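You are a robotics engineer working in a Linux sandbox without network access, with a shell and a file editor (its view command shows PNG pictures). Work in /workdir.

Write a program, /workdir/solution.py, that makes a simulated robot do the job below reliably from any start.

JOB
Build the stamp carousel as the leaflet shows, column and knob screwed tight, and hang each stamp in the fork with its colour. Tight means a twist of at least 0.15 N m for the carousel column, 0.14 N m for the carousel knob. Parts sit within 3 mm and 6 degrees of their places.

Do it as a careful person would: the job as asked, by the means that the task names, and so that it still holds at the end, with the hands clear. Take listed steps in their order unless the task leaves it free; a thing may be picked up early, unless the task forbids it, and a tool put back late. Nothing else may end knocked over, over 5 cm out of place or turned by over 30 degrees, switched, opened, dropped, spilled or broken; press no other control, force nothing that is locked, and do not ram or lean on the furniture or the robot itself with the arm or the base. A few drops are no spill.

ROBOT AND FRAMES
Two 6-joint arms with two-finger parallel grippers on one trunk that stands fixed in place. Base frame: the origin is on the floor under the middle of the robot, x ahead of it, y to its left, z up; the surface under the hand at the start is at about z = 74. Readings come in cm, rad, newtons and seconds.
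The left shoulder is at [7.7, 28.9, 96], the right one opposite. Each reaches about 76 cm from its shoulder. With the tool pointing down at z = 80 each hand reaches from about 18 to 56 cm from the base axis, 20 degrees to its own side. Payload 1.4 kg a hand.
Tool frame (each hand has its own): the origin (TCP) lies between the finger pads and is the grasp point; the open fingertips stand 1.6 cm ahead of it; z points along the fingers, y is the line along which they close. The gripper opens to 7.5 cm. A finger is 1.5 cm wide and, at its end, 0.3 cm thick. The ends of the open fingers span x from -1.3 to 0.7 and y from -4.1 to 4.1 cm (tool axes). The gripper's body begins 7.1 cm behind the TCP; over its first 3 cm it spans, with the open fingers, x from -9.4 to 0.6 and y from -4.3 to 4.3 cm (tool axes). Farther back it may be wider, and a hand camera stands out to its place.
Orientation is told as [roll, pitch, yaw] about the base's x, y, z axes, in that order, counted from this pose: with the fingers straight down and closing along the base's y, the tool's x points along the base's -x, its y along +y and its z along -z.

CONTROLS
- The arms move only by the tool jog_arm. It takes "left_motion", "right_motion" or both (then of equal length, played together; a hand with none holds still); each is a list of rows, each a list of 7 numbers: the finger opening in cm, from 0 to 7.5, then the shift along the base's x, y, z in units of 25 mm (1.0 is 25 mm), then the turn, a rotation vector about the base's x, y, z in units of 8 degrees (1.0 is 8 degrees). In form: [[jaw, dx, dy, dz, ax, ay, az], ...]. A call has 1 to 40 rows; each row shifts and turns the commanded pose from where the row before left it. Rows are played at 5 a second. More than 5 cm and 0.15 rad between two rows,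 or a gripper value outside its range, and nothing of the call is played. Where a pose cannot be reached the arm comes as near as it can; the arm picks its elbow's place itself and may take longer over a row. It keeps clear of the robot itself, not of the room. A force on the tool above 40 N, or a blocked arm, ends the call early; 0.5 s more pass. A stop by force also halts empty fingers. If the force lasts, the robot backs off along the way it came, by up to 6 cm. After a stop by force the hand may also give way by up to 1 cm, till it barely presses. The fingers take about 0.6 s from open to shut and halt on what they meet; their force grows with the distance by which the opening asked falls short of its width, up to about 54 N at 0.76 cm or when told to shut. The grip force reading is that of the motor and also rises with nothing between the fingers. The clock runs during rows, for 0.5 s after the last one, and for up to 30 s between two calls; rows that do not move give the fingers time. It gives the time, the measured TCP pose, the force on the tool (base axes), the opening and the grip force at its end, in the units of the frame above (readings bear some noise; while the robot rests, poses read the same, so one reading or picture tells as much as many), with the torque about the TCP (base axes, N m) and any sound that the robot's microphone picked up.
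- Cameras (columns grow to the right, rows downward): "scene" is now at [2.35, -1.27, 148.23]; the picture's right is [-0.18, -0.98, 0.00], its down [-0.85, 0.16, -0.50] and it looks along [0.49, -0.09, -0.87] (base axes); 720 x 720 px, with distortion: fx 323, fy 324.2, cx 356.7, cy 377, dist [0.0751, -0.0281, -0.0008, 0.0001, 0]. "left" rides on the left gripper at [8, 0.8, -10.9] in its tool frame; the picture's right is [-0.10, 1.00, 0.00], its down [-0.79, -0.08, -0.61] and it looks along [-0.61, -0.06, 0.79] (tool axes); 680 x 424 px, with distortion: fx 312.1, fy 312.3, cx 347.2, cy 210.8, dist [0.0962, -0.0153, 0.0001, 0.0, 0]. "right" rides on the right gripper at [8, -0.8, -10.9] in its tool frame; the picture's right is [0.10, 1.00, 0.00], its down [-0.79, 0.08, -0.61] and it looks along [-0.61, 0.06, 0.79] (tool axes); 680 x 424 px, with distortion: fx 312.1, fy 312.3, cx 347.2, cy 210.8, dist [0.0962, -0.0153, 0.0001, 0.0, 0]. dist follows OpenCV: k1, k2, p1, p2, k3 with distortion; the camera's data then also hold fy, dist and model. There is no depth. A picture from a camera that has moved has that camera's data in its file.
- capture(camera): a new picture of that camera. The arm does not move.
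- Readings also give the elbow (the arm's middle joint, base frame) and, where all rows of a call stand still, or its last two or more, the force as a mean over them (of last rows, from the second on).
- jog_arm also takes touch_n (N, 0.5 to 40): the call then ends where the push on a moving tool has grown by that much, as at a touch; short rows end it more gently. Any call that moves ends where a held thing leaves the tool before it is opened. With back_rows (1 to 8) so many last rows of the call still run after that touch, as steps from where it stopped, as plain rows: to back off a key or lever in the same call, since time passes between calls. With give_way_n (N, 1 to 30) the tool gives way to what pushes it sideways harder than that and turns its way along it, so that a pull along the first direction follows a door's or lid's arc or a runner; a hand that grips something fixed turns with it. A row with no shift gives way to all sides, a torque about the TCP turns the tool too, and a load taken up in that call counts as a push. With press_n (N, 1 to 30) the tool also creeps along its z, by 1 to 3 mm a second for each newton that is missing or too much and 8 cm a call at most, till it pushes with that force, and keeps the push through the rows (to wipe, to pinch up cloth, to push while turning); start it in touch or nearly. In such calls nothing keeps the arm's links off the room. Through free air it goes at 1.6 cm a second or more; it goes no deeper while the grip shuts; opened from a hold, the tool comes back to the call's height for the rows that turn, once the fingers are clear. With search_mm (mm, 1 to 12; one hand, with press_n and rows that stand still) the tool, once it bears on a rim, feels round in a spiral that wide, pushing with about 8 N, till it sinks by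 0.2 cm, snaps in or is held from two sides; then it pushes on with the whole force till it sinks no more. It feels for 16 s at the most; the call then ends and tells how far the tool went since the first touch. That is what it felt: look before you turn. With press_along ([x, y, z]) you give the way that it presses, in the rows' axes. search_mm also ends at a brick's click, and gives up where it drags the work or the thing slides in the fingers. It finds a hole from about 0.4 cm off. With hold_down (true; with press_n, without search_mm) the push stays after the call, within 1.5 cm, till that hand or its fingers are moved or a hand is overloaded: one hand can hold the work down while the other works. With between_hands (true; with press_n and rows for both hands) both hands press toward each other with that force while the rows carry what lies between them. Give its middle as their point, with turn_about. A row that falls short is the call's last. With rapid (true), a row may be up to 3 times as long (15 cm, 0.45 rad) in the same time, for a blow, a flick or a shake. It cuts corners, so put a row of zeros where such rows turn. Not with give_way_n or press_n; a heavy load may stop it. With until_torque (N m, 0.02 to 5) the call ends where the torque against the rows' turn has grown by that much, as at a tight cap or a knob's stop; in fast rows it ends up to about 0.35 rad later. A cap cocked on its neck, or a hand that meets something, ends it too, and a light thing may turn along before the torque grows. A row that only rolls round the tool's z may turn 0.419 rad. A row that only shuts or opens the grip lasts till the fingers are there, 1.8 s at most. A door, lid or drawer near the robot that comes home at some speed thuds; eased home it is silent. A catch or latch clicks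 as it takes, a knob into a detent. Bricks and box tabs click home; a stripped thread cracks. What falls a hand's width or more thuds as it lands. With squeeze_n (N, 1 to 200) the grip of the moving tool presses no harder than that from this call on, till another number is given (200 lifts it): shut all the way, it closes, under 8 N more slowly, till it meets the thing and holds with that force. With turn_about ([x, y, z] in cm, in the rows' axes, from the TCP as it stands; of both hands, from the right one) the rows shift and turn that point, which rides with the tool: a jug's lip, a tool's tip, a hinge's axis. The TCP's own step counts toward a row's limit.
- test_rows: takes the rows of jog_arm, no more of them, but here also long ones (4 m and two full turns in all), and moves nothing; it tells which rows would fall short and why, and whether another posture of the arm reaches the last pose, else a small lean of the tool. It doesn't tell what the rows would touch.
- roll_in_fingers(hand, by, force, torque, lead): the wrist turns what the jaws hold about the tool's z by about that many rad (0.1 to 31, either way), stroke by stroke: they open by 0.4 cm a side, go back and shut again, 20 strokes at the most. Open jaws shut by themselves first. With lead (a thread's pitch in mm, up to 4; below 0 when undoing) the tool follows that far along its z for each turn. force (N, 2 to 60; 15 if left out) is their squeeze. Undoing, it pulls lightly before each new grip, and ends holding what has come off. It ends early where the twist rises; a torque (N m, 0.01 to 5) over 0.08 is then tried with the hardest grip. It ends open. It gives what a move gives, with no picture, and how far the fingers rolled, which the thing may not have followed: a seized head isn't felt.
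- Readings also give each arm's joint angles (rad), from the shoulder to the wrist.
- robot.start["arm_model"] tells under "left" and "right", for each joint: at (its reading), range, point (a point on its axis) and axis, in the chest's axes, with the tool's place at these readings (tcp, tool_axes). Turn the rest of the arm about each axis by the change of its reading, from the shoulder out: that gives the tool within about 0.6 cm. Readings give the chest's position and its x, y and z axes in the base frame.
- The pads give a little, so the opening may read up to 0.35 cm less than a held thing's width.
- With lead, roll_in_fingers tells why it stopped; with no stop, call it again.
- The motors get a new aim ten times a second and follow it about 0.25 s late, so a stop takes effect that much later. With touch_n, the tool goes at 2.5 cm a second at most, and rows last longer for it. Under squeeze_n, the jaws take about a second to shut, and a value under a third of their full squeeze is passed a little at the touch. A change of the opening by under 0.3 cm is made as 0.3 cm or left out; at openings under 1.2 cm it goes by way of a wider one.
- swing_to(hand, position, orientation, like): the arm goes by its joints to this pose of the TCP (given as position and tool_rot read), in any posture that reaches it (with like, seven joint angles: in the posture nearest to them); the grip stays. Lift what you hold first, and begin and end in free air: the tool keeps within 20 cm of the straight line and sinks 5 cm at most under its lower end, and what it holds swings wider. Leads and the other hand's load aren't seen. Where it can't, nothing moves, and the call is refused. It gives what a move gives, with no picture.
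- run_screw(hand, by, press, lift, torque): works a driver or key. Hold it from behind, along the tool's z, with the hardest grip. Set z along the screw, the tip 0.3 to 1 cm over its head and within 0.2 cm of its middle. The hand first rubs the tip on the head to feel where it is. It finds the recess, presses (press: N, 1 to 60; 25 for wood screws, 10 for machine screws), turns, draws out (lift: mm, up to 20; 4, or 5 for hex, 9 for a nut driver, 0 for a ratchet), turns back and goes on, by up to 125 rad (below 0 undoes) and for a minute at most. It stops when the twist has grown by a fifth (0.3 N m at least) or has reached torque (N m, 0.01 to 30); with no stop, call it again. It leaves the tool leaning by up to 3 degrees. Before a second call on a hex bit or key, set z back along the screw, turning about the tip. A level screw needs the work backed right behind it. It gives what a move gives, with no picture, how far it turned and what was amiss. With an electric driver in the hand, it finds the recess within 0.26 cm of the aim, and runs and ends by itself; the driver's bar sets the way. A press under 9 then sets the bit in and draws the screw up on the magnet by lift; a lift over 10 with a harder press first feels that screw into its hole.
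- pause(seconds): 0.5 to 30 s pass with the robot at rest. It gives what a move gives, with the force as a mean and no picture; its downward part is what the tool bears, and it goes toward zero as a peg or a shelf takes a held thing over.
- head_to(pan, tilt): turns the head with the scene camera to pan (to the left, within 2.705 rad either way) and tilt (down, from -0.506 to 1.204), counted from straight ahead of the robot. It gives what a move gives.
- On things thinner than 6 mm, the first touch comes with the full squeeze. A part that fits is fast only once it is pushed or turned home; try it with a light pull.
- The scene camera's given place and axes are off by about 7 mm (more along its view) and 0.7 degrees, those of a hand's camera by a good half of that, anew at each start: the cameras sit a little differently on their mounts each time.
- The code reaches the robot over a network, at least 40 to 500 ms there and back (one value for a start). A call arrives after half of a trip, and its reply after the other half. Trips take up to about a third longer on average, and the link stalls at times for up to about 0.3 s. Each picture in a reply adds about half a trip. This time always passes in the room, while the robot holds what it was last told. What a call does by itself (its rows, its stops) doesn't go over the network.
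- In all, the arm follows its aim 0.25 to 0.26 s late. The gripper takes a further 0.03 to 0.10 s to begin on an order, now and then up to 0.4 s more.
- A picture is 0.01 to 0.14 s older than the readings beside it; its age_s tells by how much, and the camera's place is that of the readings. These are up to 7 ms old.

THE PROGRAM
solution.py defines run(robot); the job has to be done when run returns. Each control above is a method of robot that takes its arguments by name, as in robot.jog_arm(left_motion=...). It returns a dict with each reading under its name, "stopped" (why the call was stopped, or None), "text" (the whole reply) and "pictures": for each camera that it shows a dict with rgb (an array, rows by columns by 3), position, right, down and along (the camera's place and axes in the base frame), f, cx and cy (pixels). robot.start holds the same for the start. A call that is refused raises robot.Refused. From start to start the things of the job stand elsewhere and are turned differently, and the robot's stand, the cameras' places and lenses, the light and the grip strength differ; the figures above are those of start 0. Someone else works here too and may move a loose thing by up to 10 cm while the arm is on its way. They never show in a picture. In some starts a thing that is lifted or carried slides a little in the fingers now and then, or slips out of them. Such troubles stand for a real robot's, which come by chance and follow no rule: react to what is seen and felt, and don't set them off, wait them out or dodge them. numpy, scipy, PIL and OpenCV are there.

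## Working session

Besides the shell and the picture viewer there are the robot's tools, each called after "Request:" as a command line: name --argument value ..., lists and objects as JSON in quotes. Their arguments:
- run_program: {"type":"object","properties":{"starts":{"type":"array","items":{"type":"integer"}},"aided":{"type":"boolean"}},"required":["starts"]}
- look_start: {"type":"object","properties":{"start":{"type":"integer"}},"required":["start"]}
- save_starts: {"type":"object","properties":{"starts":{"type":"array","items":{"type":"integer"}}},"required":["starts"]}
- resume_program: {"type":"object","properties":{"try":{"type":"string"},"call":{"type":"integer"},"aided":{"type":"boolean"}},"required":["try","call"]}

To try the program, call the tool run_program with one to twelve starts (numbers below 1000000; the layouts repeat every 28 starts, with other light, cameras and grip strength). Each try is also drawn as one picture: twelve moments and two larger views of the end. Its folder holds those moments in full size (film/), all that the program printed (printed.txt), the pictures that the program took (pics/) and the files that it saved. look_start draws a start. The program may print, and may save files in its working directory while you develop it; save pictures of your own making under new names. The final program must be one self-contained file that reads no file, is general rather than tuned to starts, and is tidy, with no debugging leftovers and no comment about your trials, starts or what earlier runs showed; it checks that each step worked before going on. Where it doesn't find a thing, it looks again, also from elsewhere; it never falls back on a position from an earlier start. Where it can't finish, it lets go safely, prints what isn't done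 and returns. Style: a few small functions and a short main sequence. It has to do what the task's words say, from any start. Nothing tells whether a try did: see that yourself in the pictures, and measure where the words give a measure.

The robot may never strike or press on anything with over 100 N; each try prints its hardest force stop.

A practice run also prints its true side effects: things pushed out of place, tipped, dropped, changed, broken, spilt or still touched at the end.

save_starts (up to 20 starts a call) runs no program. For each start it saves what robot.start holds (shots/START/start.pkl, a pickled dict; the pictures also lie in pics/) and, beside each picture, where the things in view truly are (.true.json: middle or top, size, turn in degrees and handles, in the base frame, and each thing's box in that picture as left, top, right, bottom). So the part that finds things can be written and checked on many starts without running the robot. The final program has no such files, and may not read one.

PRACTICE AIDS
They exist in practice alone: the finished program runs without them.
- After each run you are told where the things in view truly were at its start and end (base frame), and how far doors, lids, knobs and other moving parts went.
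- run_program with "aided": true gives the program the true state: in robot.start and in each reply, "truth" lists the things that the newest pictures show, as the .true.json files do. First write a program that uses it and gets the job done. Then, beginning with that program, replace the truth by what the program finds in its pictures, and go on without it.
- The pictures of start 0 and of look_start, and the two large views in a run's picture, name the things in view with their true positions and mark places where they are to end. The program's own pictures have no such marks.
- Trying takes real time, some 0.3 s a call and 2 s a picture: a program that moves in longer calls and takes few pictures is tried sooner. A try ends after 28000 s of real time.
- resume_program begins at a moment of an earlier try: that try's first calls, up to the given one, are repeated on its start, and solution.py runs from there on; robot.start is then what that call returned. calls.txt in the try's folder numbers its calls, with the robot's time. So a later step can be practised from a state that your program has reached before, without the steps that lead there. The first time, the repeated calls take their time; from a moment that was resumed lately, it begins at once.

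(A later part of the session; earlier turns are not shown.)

```bash
cd /workdir && sed -n 1,330p src/e_job.py
```

```text
# ---------------------------------------------------------------- picking up and setting down

LEANS = np.radians(np.arange(-135, 136, 5))
SPINS = turn(Z, circle(36))
SUMS = np.add.outer(range(36), range(36)) % 36  # which spin any two spins make together
SQUARE = np.where(np.arange(36) % 9, np.inf, 0)  # a toll that leaves only the quarter turns
SLIDE = np.array([.1, .005, .1, .003, .03, .01])  # how far a thing may slide in the fingers unnoticed
BACK = shift(z=-4.5)  # from a grasp to where the hand waits before it

# ways: the poses that the thing is to pass through, a row for each choice; tolls: what is still to be paid after
# each way with each spin of the thing; lean: how far the fingers may lean from its axis.
Goal = namedtuple("Goal", "ways tolls lean", defaults=(np.zeros(36), np.pi))
# costs: for the thing as it is and for each other spin of it.
Plan = namedtuple("Plan", "costs arm grasp goal")
REGRIP = 25  # the cost of setting a thing down and taking it anew


class HemmedIn(Setback):
    """No grasp is within reach and clear of the other things."""


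def opening_for(thing):
    return thing.kind.width + 2.4


def grasps(thing, lean):
    """Tool poses in the thing's frame by lean and spin, with their costs; a stamp that lies may be taken by its block."""
    def reaching(floor, angles):
        height = floor + 0.6 * (abs(np.cos(angles)) + abs(np.sin(angles)))
        return SPINS @ (shift(z=height) @ turn(Y, -angles) @ DOWN @ shift(.1, 0, -1))[:, None]

    leans = LEANS[abs(LEANS) <= lean]
    poses = np.vstack([reaching(thing.kind.floor, leans), reaching(.1, leans[(abs(leans) > 1.6) & ("stamp" in thing.name)])])
    costs = 8 * (1 + poses[..., Z, Z])
    costs[len(leans):] += SQUARE
    return poses, costs


def way_costs(around, goal, choices):
    """What each of the goal's ways costs with each grasp, the hand's retreat included."""
    poses = goal.ways[:, :, None, None] @ choices
    return 3 * around.rate(np.concatenate([poses, poses[:, -1:] @ BACK], axis=1)).mean(1)


def plan_for(arm, thing, start, goal):
    """The best grasp with which this arm can both take the thing at the start and bring it to the goal."""
    around = Surroundings(arm, opening_for(thing))
    choices, costs = grasps(thing, goal.lean)
    there = start @ choices
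    taking = around.rate(np.array([there, there @ BACK, shift(z=3) @ there])).sum(0)
    taking += 20 * around.hidden(thing, apply(start, [thing.pivot]), there @ BACK)
    able = np.isfinite(taking).any(1)
    if able.any():
        costs[able] += (way_costs(around, goal, choices[able])[..., SUMS] + np.reshape(goal.tolls, (-1, 1, 1, 36))).min((0, 3))
    costs = taking[:, SUMS] + costs[:, None]
    return Plan(costs.min((0, 2)), arm, choices.reshape(-1, 4, 4)[costs[:, 0].argmin()], goal)


def plans(bench, thing, start, goals):
    return [plan_for(arm, thing, start, goal) for arm in bench.arms for goal in goals]


def beneath(thing, pose):
    return shift(*pose[:2, 3], apply(pose, thing.shape.skin)[:, Z].min())


def as_it_leans(thing):
    """Rests that keep the thing's tilt, facing every way."""
    return SPINS[::3] @ inv(beneath(thing, thing.pose)) @ thing.pose


def stops(bench, thing, rests):
    """A goal made of the rests at some free places, nearer and farther from the arm on the thing's side."""
    arm = bench.left if thing.pose[Y, 3] > 0 else bench.right
    spots = [bench.free_spot(thing, arm.base.pose[:2, 3], distance) for distance in (31, 41, 49)]
    return Goal(np.array([[spot @ rest] for spot in spots for rest in rests]), SQUARE if len(rests) > 1 else np.zeros(36))


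def plan_pick(bench, thing, goal):
    """A plan for the goal, or else for a stop on the table, upright or lying, from which the goal is nearer."""
    goals, options = [goal], plans(bench, thing, thing.pose, [goal])
    fallen = [rest for rest in thing.kind.rests if 1 < tilt(rest) < 2][::2]
    for rests in ([EYE], as_it_leans(thing) if tilt(thing.pose) < .6 else fallen):
        if len(rests) and not thing.parent and min(plan.costs[0] for plan in options) > 15 + REGRIP * len(goals):
            stop = stops(bench, thing, rests)
            onward = [np.min([plan.costs for plan in plans(bench, thing, way[0], goals)], axis=0) for way in stop.ways]
            goals.append(stop._replace(tolls=stop.tolls + REGRIP + onward))
            options += plans(bench, thing, thing.pose, goals[-1:])
    best = min(options, key=lambda plan: plan.costs[0])
    if best.costs[0] == np.inf:
        raise HemmedIn("no hand can get at it")
    return best


def grab(bench, thing, goal):
    """Grips the thing; gives the plan that its grasp was chosen for."""
    for _ in range(5):
        plan, before = plan_pick(bench, thing, goal), thing.pose
        arm = plan.arm
        bench.park(bench.other(arm))
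        arm.jaw = opening_for(thing)
        travel(arm, arm.solve(before @ plan.grasp @ BACK))
        if thing not in bench.look(arm, [thing]) and not thing.certain:
            bench.ghosts.append((thing, apply(before, [thing.pivot])))
            thing.forget()
            raise Setback("it isn't where it was")
        if norm(untwist(inv(before) @ thing.pose) * [1, 1, 1, 5, 5, 5]) < 1.5:
            break
    else:
        raise Setback("it can't be made out from close by")
    arm.straight(thing.pose @ plan.grasp @ shift(z=-2.2), thing.pose @ plan.grasp)
    bench.look(arm)
    if norm((thing.pose @ plan.grasp - arm.tool.pose)[:3, 3]) > 2:
        arm.straight(arm.tool.pose @ BACK)
        raise Setback("it has moved")
    arm.settle(thing.pose @ plan.grasp, .18)
    take(arm, thing)
    return plan


def fits_gap(arm, thing):
    return -.45 < arm.gap - thing.kind.width < (.6 if "stamp" in thing.name else .25)


def check_hold(bench, arm, thing):
    """Sees how the thing sits in the fingers, in which it may have slid; gives all that was seen."""
    if arm.gap < SHUT:
        raise Setback("it has slipped out of the fingers")
    thing.loosen(SLIDE)
    seen = bench.look(arm)
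    if thing not in seen and thing.shown > .25 or not fits_gap(arm, thing):
        drop, swing = grid(np.arange(0, 1.6 if fits_gap(arm, thing) else 6, .5), np.arange(-.75, .8, .25)).T
        bench.refind(thing, arm, shift(z=-drop) @ arm.tool.pose @ turn(Y, swing) @ thing.local, 3 * SLIDE,
                     .62 if fits_gap(arm, thing) else .3)
    return seen


def take(arm, thing, squeeze=200):
    """Shuts the fingers, which draw the thing's axis into the plane between them."""
    arm.grip(0, squeeze)
    thing.handled = True
    if not fits_gap(arm, thing):
        thing.record = 0.
        raise Setback("the fingers missed it")
    held = inv(arm.tool.pose) @ thing.pose
    held = shift(z=1) @ twist(np.r_[0, 0, 0, np.cross(held[:3, Z], unit(held[:3, Z] * [1, 0, 1]))]) @ shift(z=-1) @ held
    thing.put(arm.tool, arm.tool.pose @ shift(y=-held[Y, 3]) @ held, (.1, .03, .08, .01, .02, .03))


def best_way(arm, thing, goal):
    """The goal's way and spin that suit the grasp as it is."""
    around = Surroundings(arm, opening_for(thing), spare=.4)
    cost = way_costs(around, goal, SPINS[None] @ inv(thing.local))[:, 0] + goal.tolls
    if cost.min() == np.inf:
        raise Setback("it sits badly in the fingers")
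    way, spin = divmod(cost.argmin(), len(SPINS))
    return goal.ways[way] @ SPINS[spin]


def release(arm, opening):
    arm.bear(0)
    arm.grip(opening)
    arm.straight(arm.tool.pose @ BACK)


def let_go(arm, thing, support, pose, spread):
    thing.put(support, pose, spread)
    release(arm, opening_for(thing))


def set_down(bench, arm, thing, place):
    travel(arm, arm.solve(shift(z=2.5) @ place @ inv(thing.local)))
    check_hold(bench, arm, thing)
    arm.straight(*shift(z=[1, -.4]) @ place @ inv(thing.local), pace=.5)
    rest = beneath(thing, place) @ upright(place) if tilt(place) < .6 else place
    let_go(arm, thing, None, rest, (.4, .4, .02, .003, .003, .1))
    bench.look(arm, [thing])


def fetch(bench, thing, goal):
    """Gives the arm that has lifted the thing with a grasp that suits the goal."""
    for _ in range(4):
        plan = grab(bench, thing, goal)
        plan.arm.load = thing.kind.weight
        plan.arm.straight(shift(z=3) @ plan.arm.tool.pose)
        check_hold(bench, plan.arm, thing)
        if plan.goal is goal:
            return plan.arm
        set_down(bench, plan.arm, thing, *best_way(plan.arm, thing, plan.goal))
    raise Setback("no grasp suits its place")


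def move(bench, thing, goal):
    arm = fetch(bench, thing, goal)
    set_down(bench, arm, thing, *best_way(arm, thing, goal))


def set_foot(bench, foot):
    """Brings the foot to where both hands can work on it from above."""
    spot = bench.free_spot(foot, (33, -6), 0)
    if norm((foot.pose - spot)[:3, 3]) > 3:
        move(bench, foot, Goal(spot[None, None]))


def make_room(bench, thing):
    """Moves the nearest loose stamp that can be taken away from the thing."""
    def distance(other):
        return norm(apply(other.pose, [other.pivot]) - apply(thing.pose, [thing.pivot]))

    for stamp in sorted(bench.stamps, key=distance):
        if stamp.shape and not stamp.parent and stamp is not thing and distance(stamp) < 14:
            with suppress(HemmedIn):
                return move(bench, stamp, Goal(bench.free_spot(stamp, thing.pose[:2, 3], 25)[None, None]))
    return None


# ---------------------------------------------------------------- putting together

NUDGE = np.array([.1, .1, 0, 0, 0, 0])  # how far the foot may have slid on the table
PLAY = (.03, .03, .15, .01, .01, .1)  # how loosely a part sits on its base
THREADS = {"column": .5, "knob": .7}  # how far over its place a screwed part takes the thread
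DRAG = 0.14  # the most N m that the wrist's friction shows on a free stroke
RISE = 1.3  # how far over the wheel a stamp's head is kept on its way along the fork
SWING = (.02, .02, 0, .02, .02, .08)  # how far the wheel may have rocked and turned unnoticed


def offset(part):
    """How far the part is from its place."""
    return (inv(part.home) @ part.pose)[:3, 3]


def entry(part):
    """How far over its place the part meets the top of its base."""
    return (STUD if part.kind.base == "foot" else COLUMN) - part.kind.place[Z, 3]


def over(part, height, x=0., y=0.):
    """The tool pose that holds the part so high over its place."""
    return part.home @ shift(x, y, height) @ upright(inv(part.home) @ part.pose) @ inv(part.local)


def watch(bench, arm):
    """Brings the idle hand's camera to where it sees the carousel from the side."""
    poses = (shift(*bench.things["foot"].pose[:2, 3], TABLE + 17) @ turn(Z, -arm.sign * np.radians(np.arange(50, 115, 10)))
             @ shift(-19) @ turn(Y, -np.radians(42)) @ DOWN)
    arm.grip(WIDE)
    costs = Surroundings(arm).rate(poses)
    if costs.min() < np.inf:
        travel(arm, arm.solve(poses[costs.argmin()]))


def line_up(bench, arm, part):
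    """Holds the part right over its base, as both hands' cameras see it."""
    bench.things["foot"].loosen(NUDGE)
    for attempt in range(4):
        seen = check_hold(bench, arm, part) | bench.look(bench.other(arm))
        if part.base not in seen or norm(offset(part)[:2]) > 3:
            raise Setback(f"the {part.base.name} isn't where it was")
        if attempt and norm(offset(part)[:2]) < .12:
            break
        arm.settle(over(part, entry(part) + .6), .1)


def swivel(arm, axis, start, way, angle=4.4):
    """Turns the tool from the start about the axis, clockwise or back, by the angle or as far as the wrist goes."""
    path = arm.solve(axis @ turn(Z, -way * np.arange(0, angle, .05)) @ inv(axis) @ start)
    arm.drive(path[:max(1, np.cumprod(way * path[:, 5] < 1.9).sum())])


def stroke(arm, part, press):
    arm.load = -press
    swivel(arm, part.home, over(part, offset(part)[Z]), 1, 1.4)


def holds_fast(arm, part):
    """Tries the part in the hand with a light pull."""
    start, arm.load = arm.tool.pose, part.kind.weight
    arm.straight(shift(z=1.2) @ start, pace=.5)
    arm.bear(arm.load)
    return arm.tool.pose[Z, 3] < start[Z, 3] + .7


def takes_thread(arm, part):
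    stroke(arm, part, 3)
    if holds_fast(arm, part):
        return True
    swivel(arm, part.home, arm.tool.pose, -1)
    return False


def goes_down(arm, part, height, radius):
    """Lowers the part along the axis; with a radius, it feels round for the way with a light push."""
    arm.straight(over(part, height - .4), pace=.3)
    if radius:
        ring = np.arange(0, 8 * np.pi, .4)
        x, y = radius * np.sin(ring / 8) * [np.cos(ring), np.sin(ring)]
        arm.drive(arm.solve(over(part, offset(part)[Z] - .35, x, y)), .3)
        arm.straight(over(part, height - .4), pace=.3)
    return offset(part)[Z] < height + .3


def sink(arm, part, height):
    if not any(goes_down(arm, part, height, radius) and (part.name not in THREADS or takes_thread(arm, part))
               for radius in (0, .45, .7, .9)):
        raise Setback("it doesn't go on")


def bring(bench, part):
    """Gives the arm that holds the part, lined up over its base or still on it from an earlier attempt."""
    goal = Goal((part.home @ shift(z=[entry(part) + 2, 0]))[None], lean=0 if part.name in THREADS else np.pi)
    if part.parent:
        arm = grab(bench, part, goal).arm
        watch(bench, bench.other(arm))
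        return arm
    arm = fetch(bench, part, goal)
    waiting = best_way(arm, part, goal)[0]
    travel(arm, arm.solve(waiting @ inv(part.local)))
    if part.name in THREADS:
        swivel(arm, waiting, arm.tool.pose, -1)
    watch(bench, bench.other(arm))
    line_up(bench, arm, part)
    return arm


def leave_in_place(bench, arm, part):
    let_go(arm, part, part.base, over(part, 0) @ part.local, PLAY)
    bench.things["foot"].loosen(NUDGE)
    if part not in bench.look(bench.other(arm)) | bench.look(arm) or norm(offset(part)) > .25:
        raise Setback("it isn't in its place")
```

```bash
cd /workdir && sed -n 331,620p src/e_job.py; cat dev/dbg.py
```

```text
def slip_on(bench, part):
    """Lowers the part past the column's thread and the step below it, and on to its place."""
    arm = bring(bench, part)
    for height in (entry(part) - .7, entry(part) - (COLUMN - SPINDLE) - .7, 0):
        if not height or offset(part)[Z] > height > 0:
            sink(arm, part, height)
    leave_in_place(bench, arm, part)


def grip_anew(bench, arm, part, depth, squeeze):
    """Lets go of the part on its thread, turns the wrist back and grips it again."""
    start = over(part, offset(part)[Z])
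    arm.bear(0)
    arm.grip(opening_for(part))
    part.put(part.base, start @ part.local, PLAY)
    swivel(arm, part.home, start, -1)
    bench.things["foot"].loosen(NUDGE)
    bench.look(arm)
    bench.look(bench.other(arm))
    hand = inv(part.pose) @ arm.tool.pose
    arm.settle(part.pose @ shift(*depth * UP - hand[:3, 3]) @ hand, .2)
    take(arm, part, squeeze)


def screw_on(bench, part):
    """Turns the part down stroke by stroke, till the fingers slip on it, which they do before the thread takes harm."""
    started = part.parent
    arm = bring(bench, part)
    if not started:
        sink(arm, part, THREADS[part.name])
    depth, squeeze, resistance = inv(part.local)[Z, 3], 23, 0
    arm.grip(0, squeeze)
    for _ in range(45):
        stroke(arm, part, 5)
        if arm.gap < SHUT:
            raise Setback("it has slipped out of the fingers")
        if arm.torque > DRAG:
            squeeze, resistance = squeeze + 4, resistance + arm.torque - .1
        if resistance > .22:
            return leave_in_place(bench, arm, part)
        if arm.q[5] > 1.6 or arm.torque > DRAG:
            grip_anew(bench, arm, part, depth, squeeze)
    raise Setback("it doesn't get tight")


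def mount_column(bench, column):
    """Screws the column on, after bringing back the foot if that has been moved."""
    if not column.parent:
        set_foot(bench, column.base)
    screw_on(bench, column)


def fork_for(stamp, radius, rise):
    return stamp.home @ shift(np.subtract(radius, FORK), 0, rise)


def hangs_well(stamp, share=.9):
    """Whether the stamp is in its fork with its label outward, within this share of 3 mm and 6 degrees."""
    middle = shift(z=3.2)
    miss = untwist(inv(stamp.home @ SPINS[9 * stamp.signs.argmax()] @ middle) @ stamp.pose @ middle)
    return bool(stamp.shape) and max(norm(miss[:3] / [.3, .3, 1]), abs(miss[3 + Z]) / np.radians(6)) < share


def levelled(part, height):
    """The pose that a part comes to on its base, so high over its place, when the fingers no longer tilt it."""
    x, y, _ = apply(inv(part.home) @ part.pose, [part.kind.floor * UP])[0]
    return over(part, height, x, y) @ part.local


def in_fork(stamp):
    return norm((levelled(stamp, offset(stamp)[Z]) - stamp.home)[:3, 3] * [1, 1, .3]) < 1.1


def check_fork(bench, arm, stamp):
    """Sees the held stamp and the wheel, with the head's camera and the other hand's if its own doesn't show both."""
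    wheel, idle = stamp.base, bench.other(arm)
    wheel.loosen(SWING)
    if wheel not in check_hold(bench, arm, stamp) and wheel not in bench.look(None):
        watch(bench, idle)
        if wheel not in bench.look(idle):
            raise Setback("the wheel isn't as it was")


def label_views(arm, stamp, poses):
    """A cost for each tool pose, which is the lower the more of the stamp's likely sides its camera sees."""
    around = Surroundings(arm, WIDE)
    return around.rate(poses) - 60 * sum(odds * plainness((inv(side) @ poses @ arm.camera.local)[:, :3, 3])
                                         * ~around.hidden(stamp, side[:3, 3], poses)
                                         for odds, side in zip(stamp.label_odds, stamp.pose @ SIDES))


def find_label(bench, stamp):
    """Looks at the stamp from other sides till it is clear which one bears the label."""
    poses = (shift(*apply(stamp.pose, [UP])[0]) @ SPINS[::2] @ turn(Y, LEANS[12:-12:3, None]) @ DOWN
             @ shift(z=[[[-9]], [[-20]], [[-33]]])).reshape(-1, 4, 4)
    tried = np.zeros((2, len(poses)))
    for _ in range(3):
        if stamp.label_odds.max() > .95:
            break
        costs = tried + [label_views(arm, stamp, poses) for arm in bench.arms]
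        side, view = divmod(costs.argmin(), len(poses))
        if costs.min() > 0:
            break
        tried[side, view], arm = np.inf, bench.arms[side]
        bench.park(bench.other(arm))
        arm.jaw = WIDE
        travel(arm, arm.solve(poses[view]))
        bench.look(arm)


def slide_in(bench, arm, stamp, spin):
    """Slides the stamp's neck into its fork and lowers its head on to the prongs; tells whether it got there."""
    def held_at(radius, rise):
        return fork_for(stamp, radius, rise) @ spin @ inv(stamp.local)

    travel(arm, arm.solve(held_at(MOUTH + 2.3, RISE)))
    check_fork(bench, arm, stamp)
    arm.straight(held_at(MOUTH + 1.2, RISE))
    arm.settle(held_at(MOUTH + 1.2, RISE), .2)
    arm.straight(held_at(FORK, RISE), pace=.5)
    check_fork(bench, arm, stamp)
    for _ in range(3):
        if not in_fork(stamp) or hangs_well(stamp, .6):
            break
        arm.settle(held_at(FORK, .5), .12)
        arm.straight(held_at(FORK, -.15), pace=.3)
        check_fork(bench, arm, stamp)
    return in_fork(stamp)


def slide_out(arm, stamp):
    """Lifts the stamp off the prongs and draws it out of its fork."""
    lifted = shift(z=RISE - offset(stamp)[Z]) @ arm.tool.pose
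    arm.straight(lifted, shift(*stamp.home[:3, X] * (MOUTH + 2.3 - FORK - offset(stamp)[X])) @ lifted, pace=.4)


def hang(bench, stamp):
    """Hangs the stamp with its label outward; one that hangs amiss is taken out first."""
    def goal():
        return Goal(fork_for(stamp, [MOUTH + 2.3, FORK], [RISE, .8])[None],
                    SQUARE + 100 * (stamp.label_odds.max() - stamp.label_odds).repeat(9))

    find_label(bench, stamp)
    if hangs_well(stamp):
        return
    arm = grab(bench, stamp, goal()).arm if stamp.parent else fetch(bench, stamp, goal())
    for _ in range(3):
        if norm(offset(stamp)) < 3.5:
            slide_out(arm, stamp)
            check_fork(bench, arm, stamp)
        if slide_in(bench, arm, stamp, inv(goal().ways[0, 0]) @ best_way(arm, stamp, goal())[0]):
            break
    else:
        slide_out(arm, stamp)
        raise Setback("it doesn't go into its fork")
    let_go(arm, stamp, stamp.base, levelled(stamp, 0), (.2, .2, .05, .02, .02, .1))
    stamp.base.loosen(SWING)
    seen = bench.look(arm)
    bench.park(arm)
    if stamp not in seen | bench.look(None) or not hangs_well(stamp):
        raise Setback("it isn't in its place")


# ---------------------------------------------------------------- the job

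def supported(arm, thing):
    """Whether its base would keep the held thing if it were let go here."""
    if not thing.kind.base or "stamp" in thing.name:
        return thing.kind.base and in_fork(thing)
    x, y, z = offset(thing) - entry(thing) * UP
    return np.hypot(x, y) < .8 and (z < -.4 or thing.name in THREADS and z < .4 and holds_fast(arm, thing))


def put_away(bench, arm, thing):
    """Leaves the held thing on what it has been put on, or else sets it on the table, upright if that can be done."""
    check_hold(bench, arm, thing)
    if supported(arm, thing):
        let_go(arm, thing, thing.base, levelled(thing, .3), LOOSE)
        return
    with suppress(Setback):
        bench.park(bench.other(arm))
        arm.straight(shift(z=1.5) @ arm.tool.pose)
    try:
        place, = best_way(arm, thing, stops(bench, thing, [EYE]))
    except Setback:
        place, = best_way(arm, thing, stops(bench, thing, as_it_leans(thing)))
    set_down(bench, arm, thing, place)


def free_hands(bench):
    for arm, thing in bench.loads():
        if arm.gap > SHUT:
            put_away(bench, arm, thing)
        else:
            thing.forget()
    for arm in bench.arms:
        if arm.jaw == 0:
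            release(arm, 5)


def take_stock(bench):
    free_hands(bench)
    for arm in bench.arms:
        bench.park(arm)
    wheel = bench.things["wheel"]
    if wheel not in bench.look(None, [thing for thing in bench.things.values() if not thing.shape]) and wheel.parent:
        bench.things["foot"].loosen(10 * NUDGE)
        if wheel not in bench.look(None):
            bench.refind(wheel, None, wheel.pose @ wheel.kind.rests, (.1, .1, .1, .02, .02, .1))


def persist(bench, step, thing, attempts):
    """Tells whether the step has worked within so many attempts."""
    hemmed_in = False
    for _ in range(attempts):
        try:
            take_stock(bench)
            for needed in (bench.things["foot"], thing):
                if not needed.shape:
                    bench.hunt(needed)
            if hemmed_in:
                make_room(bench, thing)
            step(bench, thing)
            return True
        except (Setback, bench.robot.Refused) as setback:
            print(f"Setback with the {thing.name}: {setback}")
            hemmed_in = isinstance(setback, HemmedIn)
    return False


def unhung(bench):
    """Looks at the carousel from both sides and from above; gives the stamps that don't hang in their forks."""
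    unseen = {stamp for stamp in bench.stamps if stamp.parent is stamp.base}
    for arm in bench.arms if unseen else ():
        with suppress(Setback):
            take_stock(bench)
            unseen -= bench.look(None)
            watch(bench, arm)
            for stamp in bench.stamps:
                stamp.loosen((.1, .1, .02, .01, .01, .05))
            unseen -= bench.look(arm)
    for stamp in unseen:
        stamp.forget()
    return [stamp for stamp in bench.stamps if stamp.held or not hangs_well(stamp)]


def withdraw(bench):
    """Leaves both hands empty and clear of the work; what can't be put away is lowered where it is."""
    for _ in range(3):
        with suppress(Setback):
            take_stock(bench)
            return
    for arm, thing in bench.loads():
        with suppress(Setback):
            arm.straight(shift(z=TABLE - beneath(thing, thing.pose)[Z, 3]) @ arm.tool.pose, pace=.5)
        with suppress(Setback):
            release(arm, 5)


ASSEMBLY = {"foot": set_foot, "column": mount_column, "first collar": slip_on, "wheel": slip_on,
            "second collar": slip_on, "knob": screw_on}


def run(robot):
    bench = Bench(robot)
    with suppress(Setback):
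        bench.survey()
    undone = list(ASSEMBLY)
    while undone and persist(bench, ASSEMBLY[undone[0]], bench.things[undone[0]], 10):
        undone.pop(0)
    stamps = unhung(bench)
    for _ in range(0 if undone else 4):
        for stamp in stamps:
            persist(bench, hang, stamp, 2)
        stamps = stamps and unhung(bench)
    withdraw(bench)
    undone += [stamp.name for stamp in stamps]
    print("Not in place: " + ", ".join(undone) if undone else "The carousel is built and all stamps hang.")


# ================================================================ DEBUG
import pickle, time, traceback
np.set_printoptions(precision=2, suppress=True, linewidth=170)
LOG=[]; DBG={}; SNAP=('set_foot','screw_on','slip_on','hang')
class Spy:
    def __init__(s,robot):
        s._r=robot; s.start=robot.start; s.Refused=robot.Refused; s.t=0; s.n=0; s.rec('start',{},robot.start)
    def rec(s,name,k,r):
        e=dict(r); e['pictures']={c:dict(p,rgb=cv2.imencode('.png',p['rgb'])[1]) for c,p in (r.get('pictures') or {}).items()}
        LOG.append(dict(name=name,args=k,reply=e)); s.t=r.get('time_s',s.t); DBG['t']=s.t; DBG['n']=len(LOG)-1
        if r.get('stopped'): say('STOPPED',r['stopped'])
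        x=r['text'].split('head pan, tilt')[-1].split('\n',1)[1:] if 'head pan' in r['text'] and name!='start' else ''
        if x and not r.get('stopped'): say('TEXT',x[0][:200])
    def __getattr__(s,name):
        def f(**k): r=getattr(s._r,name)(**k); s.rec(name,k,r); return r
        return f
OUT=open('say.txt','w'); _print=print
def print(*a,**k): _print(*a,file=OUT,flush=True)
def say(*a): print('[%d %.0fs]'%(DBG.get('n',0),DBG.get('t',0)),*a,flush=True)
def short(n): return {'first collar':'c1','second collar':'c2'}.get(n,n.split()[0])
def wrap(cls,name,after):
    old=getattr(cls,name)
    def f(self,*a,**k): r=old(self,*a,**k); after(self,r,*a,**k); return r
    setattr(cls,name,f)
def _track(b,fit,node,pic):
    if fit.shown: DBG.setdefault('fits',[]).append((short(node.name or 'hand'),round(float(fit.quality),2),round(float(fit.shown),1)))
def _look(b,seen,arm,wanted=(),*a,**k):
    cam=arm.camera if arm else b.head; e=[e for e in LOG if e['name']=='capture'][-1]
    e['est']=dict(cam=cam.pose,fits=DBG.pop('fits',[]),wanted=[t.name for t in wanted],things={n:(t.pose,bool(t.parent)) for n,t in b.things.items() if t.shape},arms={a.side:([l.pose for l in a.links],a.tool.pose,a.gap) for a in b.arms})
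def _search(b,r,thing,pic,*a,**k): DBG.setdefault('fits',[]).append(('SEARCH',short(thing.name),r))
def _drive(a,r,path,*x,**k): LOG[-1]['drive']=(a.side,np.array(path)[-1],a.q,0,np.array(path)[-2:])
def _steer(a,r,path,*x,**k): LOG[-1]['steer']=(a.side,path,a.q,0)
wrap(Bench,'track',_track); wrap(Bench,'look',_look); wrap(Bench,'search',_search); wrap(Arm,'drive',_drive); wrap(Arm,'steer',_steer)
def snap():
    b=DBG.get('bench')
    if b is None: return
    N=b.belief.nodes
    LOG[-1]['snap']=pickle.dumps(dict(cov=b.belief.cov,nodes=[(N.index(n.parent) if n.parent else None,n.given,n.error,bool(n.shape),getattr(n,'credit',0)) for n in N],arms=[{k:getattr(a,k) for k in('aim','q','jaw','load','gap')} for a in b.arms]))
def restore(robot):
    import base64,zlib
    S,pics=pickle.loads(zlib.decompress(base64.b64decode(STATE))); S=pickle.loads(S)
    robot.start=dict(robot.pause(seconds=.5),pictures=pics); b=Bench(robot); N=b.belief.nodes; b.belief.cov=S['cov']
    for n,(p,g,e,sh,c) in zip(N,S['nodes']):
        n.parent=None if p is None else N[p]; n.given=g; n.error=e
        if isinstance(n,Thing): n.shape=n.kind.shape if sh else None; n.credit=c
    for a,d in zip(b.arms,S['arms']): a.__dict__.update(d)
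    return b
wrap(Bench,'__init__',lambda b,r,*a: DBG.update(bench=b))
def trace(name):
    old=globals()[name]
    def f(*a,**k):
        d=[short(x.name) if isinstance(x,Thing) else x.side for x in a if isinstance(x,(Thing,Arm))]; say('>',name,*d); name in SNAP and snap()
        try: return old(*a,**k)
        except Setback as e: say('!',name,*d,e); name in SNAP and _print(DBG['n'],*d,str(e)[:60]); raise
    globals()[name]=f
for _n in 'set_foot screw_on slip_on hang set_down put_away'.split():
    if _n in globals(): trace(_n)
ASSEMBLY={k:globals()[v.__name__] for k,v in ASSEMBLY.items()}
def _refind(b,r,thing,arm,*a): _look(b,None,arm); say('> refind',short(thing.name),[e for e in LOG if e['name']=='capture'][-1]['est']['fits'])
wrap(Bench,'refind',_refind)
_hunt=Bench.hunt
def _h(b,t): say('> hunt',t.name); return _hunt(b,t)
Bench.hunt=_h
_run=run
def run(robot):
    t=time.time(); c=time.process_time()
    try: _run(Spy(robot))
    except Exception: print(traceback.format_exc()); _print(DBG['n'],traceback.format_exc()[-200:])
    snap(); pickle.dump(LOG,open('log.pkl','wb')); say('real',int(time.time()-t),'cpu',int(time.process_time()-c),'pics',sum(e['name']=='capture' for e in LOG))
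def tr(*names):
    e=[e for e in LOG if e['name']=='capture'][-1]; return ' '.join('%s %s y%d t%d'%(n,t['centre'],t['yaw'],t['tilt']) for n in names for t in e['reply'].get('truth',[]) if n in t['name'])
```

```bash
cd /workdir; ls; ls tries 2>/dev/null | tail -5; df -h . | tail -1; nproc
```

```text
dev
pics
runs
shots
solution.py
src
src_019
src_023
src_024
start0
view
/dev/vda        252G   12G   70G  14% /
2
```

```bash
cd /workdir && cp -r src src_026 && cat dev/ed.py && awk 'length>120 {print FILENAME":"FNR": "$0}' src/*.py
```

```text
def sub(f,a,b,c=1):
    f='/workdir/src/'+F[f]; s=open(f).read(); assert s.count(a)>=1,(f,a); open(f,'w').write(s.replace(a,b,c))
def between(f,a,b,new):
    f='/workdir/src/'+F[f]; s=open(f).read(); i=s.index(a); j=s.index(b,i+1) if b else len(s); open(f,'w').write(s[:i]+new+s[j:])
F=dict(a='a_geo.py',b='b_see.py',c='c_arm.py',d='d_bench.py',e='e_job.py')
src/a_geo.py:220:                             (.5, SPINDLE - .1), (.39, SPINDLE), (.39, COLUMN - .1), (.3, COLUMN), (0, COLUMN)], (3, 6, 8))
src/a_geo.py:233:         kinds[colour + " stamp"] = Kind(stamp, [((0, 0, 5.4), .4, colour)], [*turn(Z, circle(24)[:6]), *lying(1.49, 1.64)],
src/a_geo.py:237:     kinds["column"] = Kind(column, [((0, 0, 7.2), .8, "steel")], [EYE, *lying(1.24)], 2.48, 6.3, 3.3, "foot", shift(z=BOSS))
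src/b_see.py:312:                 misses.append(np.percentile((own - (.55 if colour in GLOSSY else .25)).clip(0) + 2 * (own - nearest), 35))
src/c_arm.py:8: MASSES = {1: (1.5, (0, 0, 13.2)), 2: (1.0, (12.2, 0, 3)), 3: (.45, (3.7, 0, 3)), 4: (.4, (2, 0, 0)), 5: (.7, (8, 0, -1))}
src/d_bench.py:22:         self.stamps = [self.things[STAMP_COLOURS[i] + " stamp"] for i in (0, 4, 1, 5, 2, 6, 3, 7)]  # in pairs that balance
src/d_bench.py:61:         return TABLE + BOARD[Z] * (inward > 0), [.4, .4, *([.02, .003, .003] if tilt(pose) < 1 else [.08, .04, .04]), .13]
src/d_bench.py:82:             scores = np.array([picture.promise(thing, laid(rest, tile.mean(0), TABLE + .3), moves, alike) for rest in rests])
src/d_bench.py:87:             for rest, point in (3 * choices)[:16 if thing.name == "wheel" else 3] if score > max(least, 0.8 * ranked[0][0]) else ():
src/d_bench.py:119:             same_sides = norm(((found[1] @ SIDES)[:, None] - thing.pose @ SIDES)[..., 3], axis=2) < .9 * bool(thing.shape)
src/d_bench.py:120:             thing.shape, thing.credit, thing.record, thing.signs = thing.kind.shape, best, best, same_sides @ thing.signs
src/d_bench.py:140:                             key=lambda thing: (not thing.kind.width, norm(thing.pose[:3, 3] - eye) / thing.shape.skin[:, X].max())):
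src/e_job.py:27:     """Tool poses in the thing's frame by lean and spin, with their costs; a stamp that lies may be taken by its block."""
src/e_job.py:33:     poses = np.vstack([reaching(thing.kind.floor, leans), reaching(.1, leans[(abs(leans) > 1.6) & ("stamp" in thing.name)])])
src/e_job.py:54:         costs[able] += (way_costs(around, goal, choices[able])[..., SUMS] + np.reshape(goal.tolls, (-1, 1, 1, 36))).min((0, 3))
src/e_job.py:76:     return Goal(np.array([[spot @ rest] for spot in spots for rest in rests]), SQUARE if len(rests) > 1 else np.zeros(36))
src/e_job.py:244:     poses = (shift(*bench.things["foot"].pose[:2, 3], TABLE + 17) @ turn(Z, -arm.sign * np.radians(np.arange(50, 115, 10)))
```

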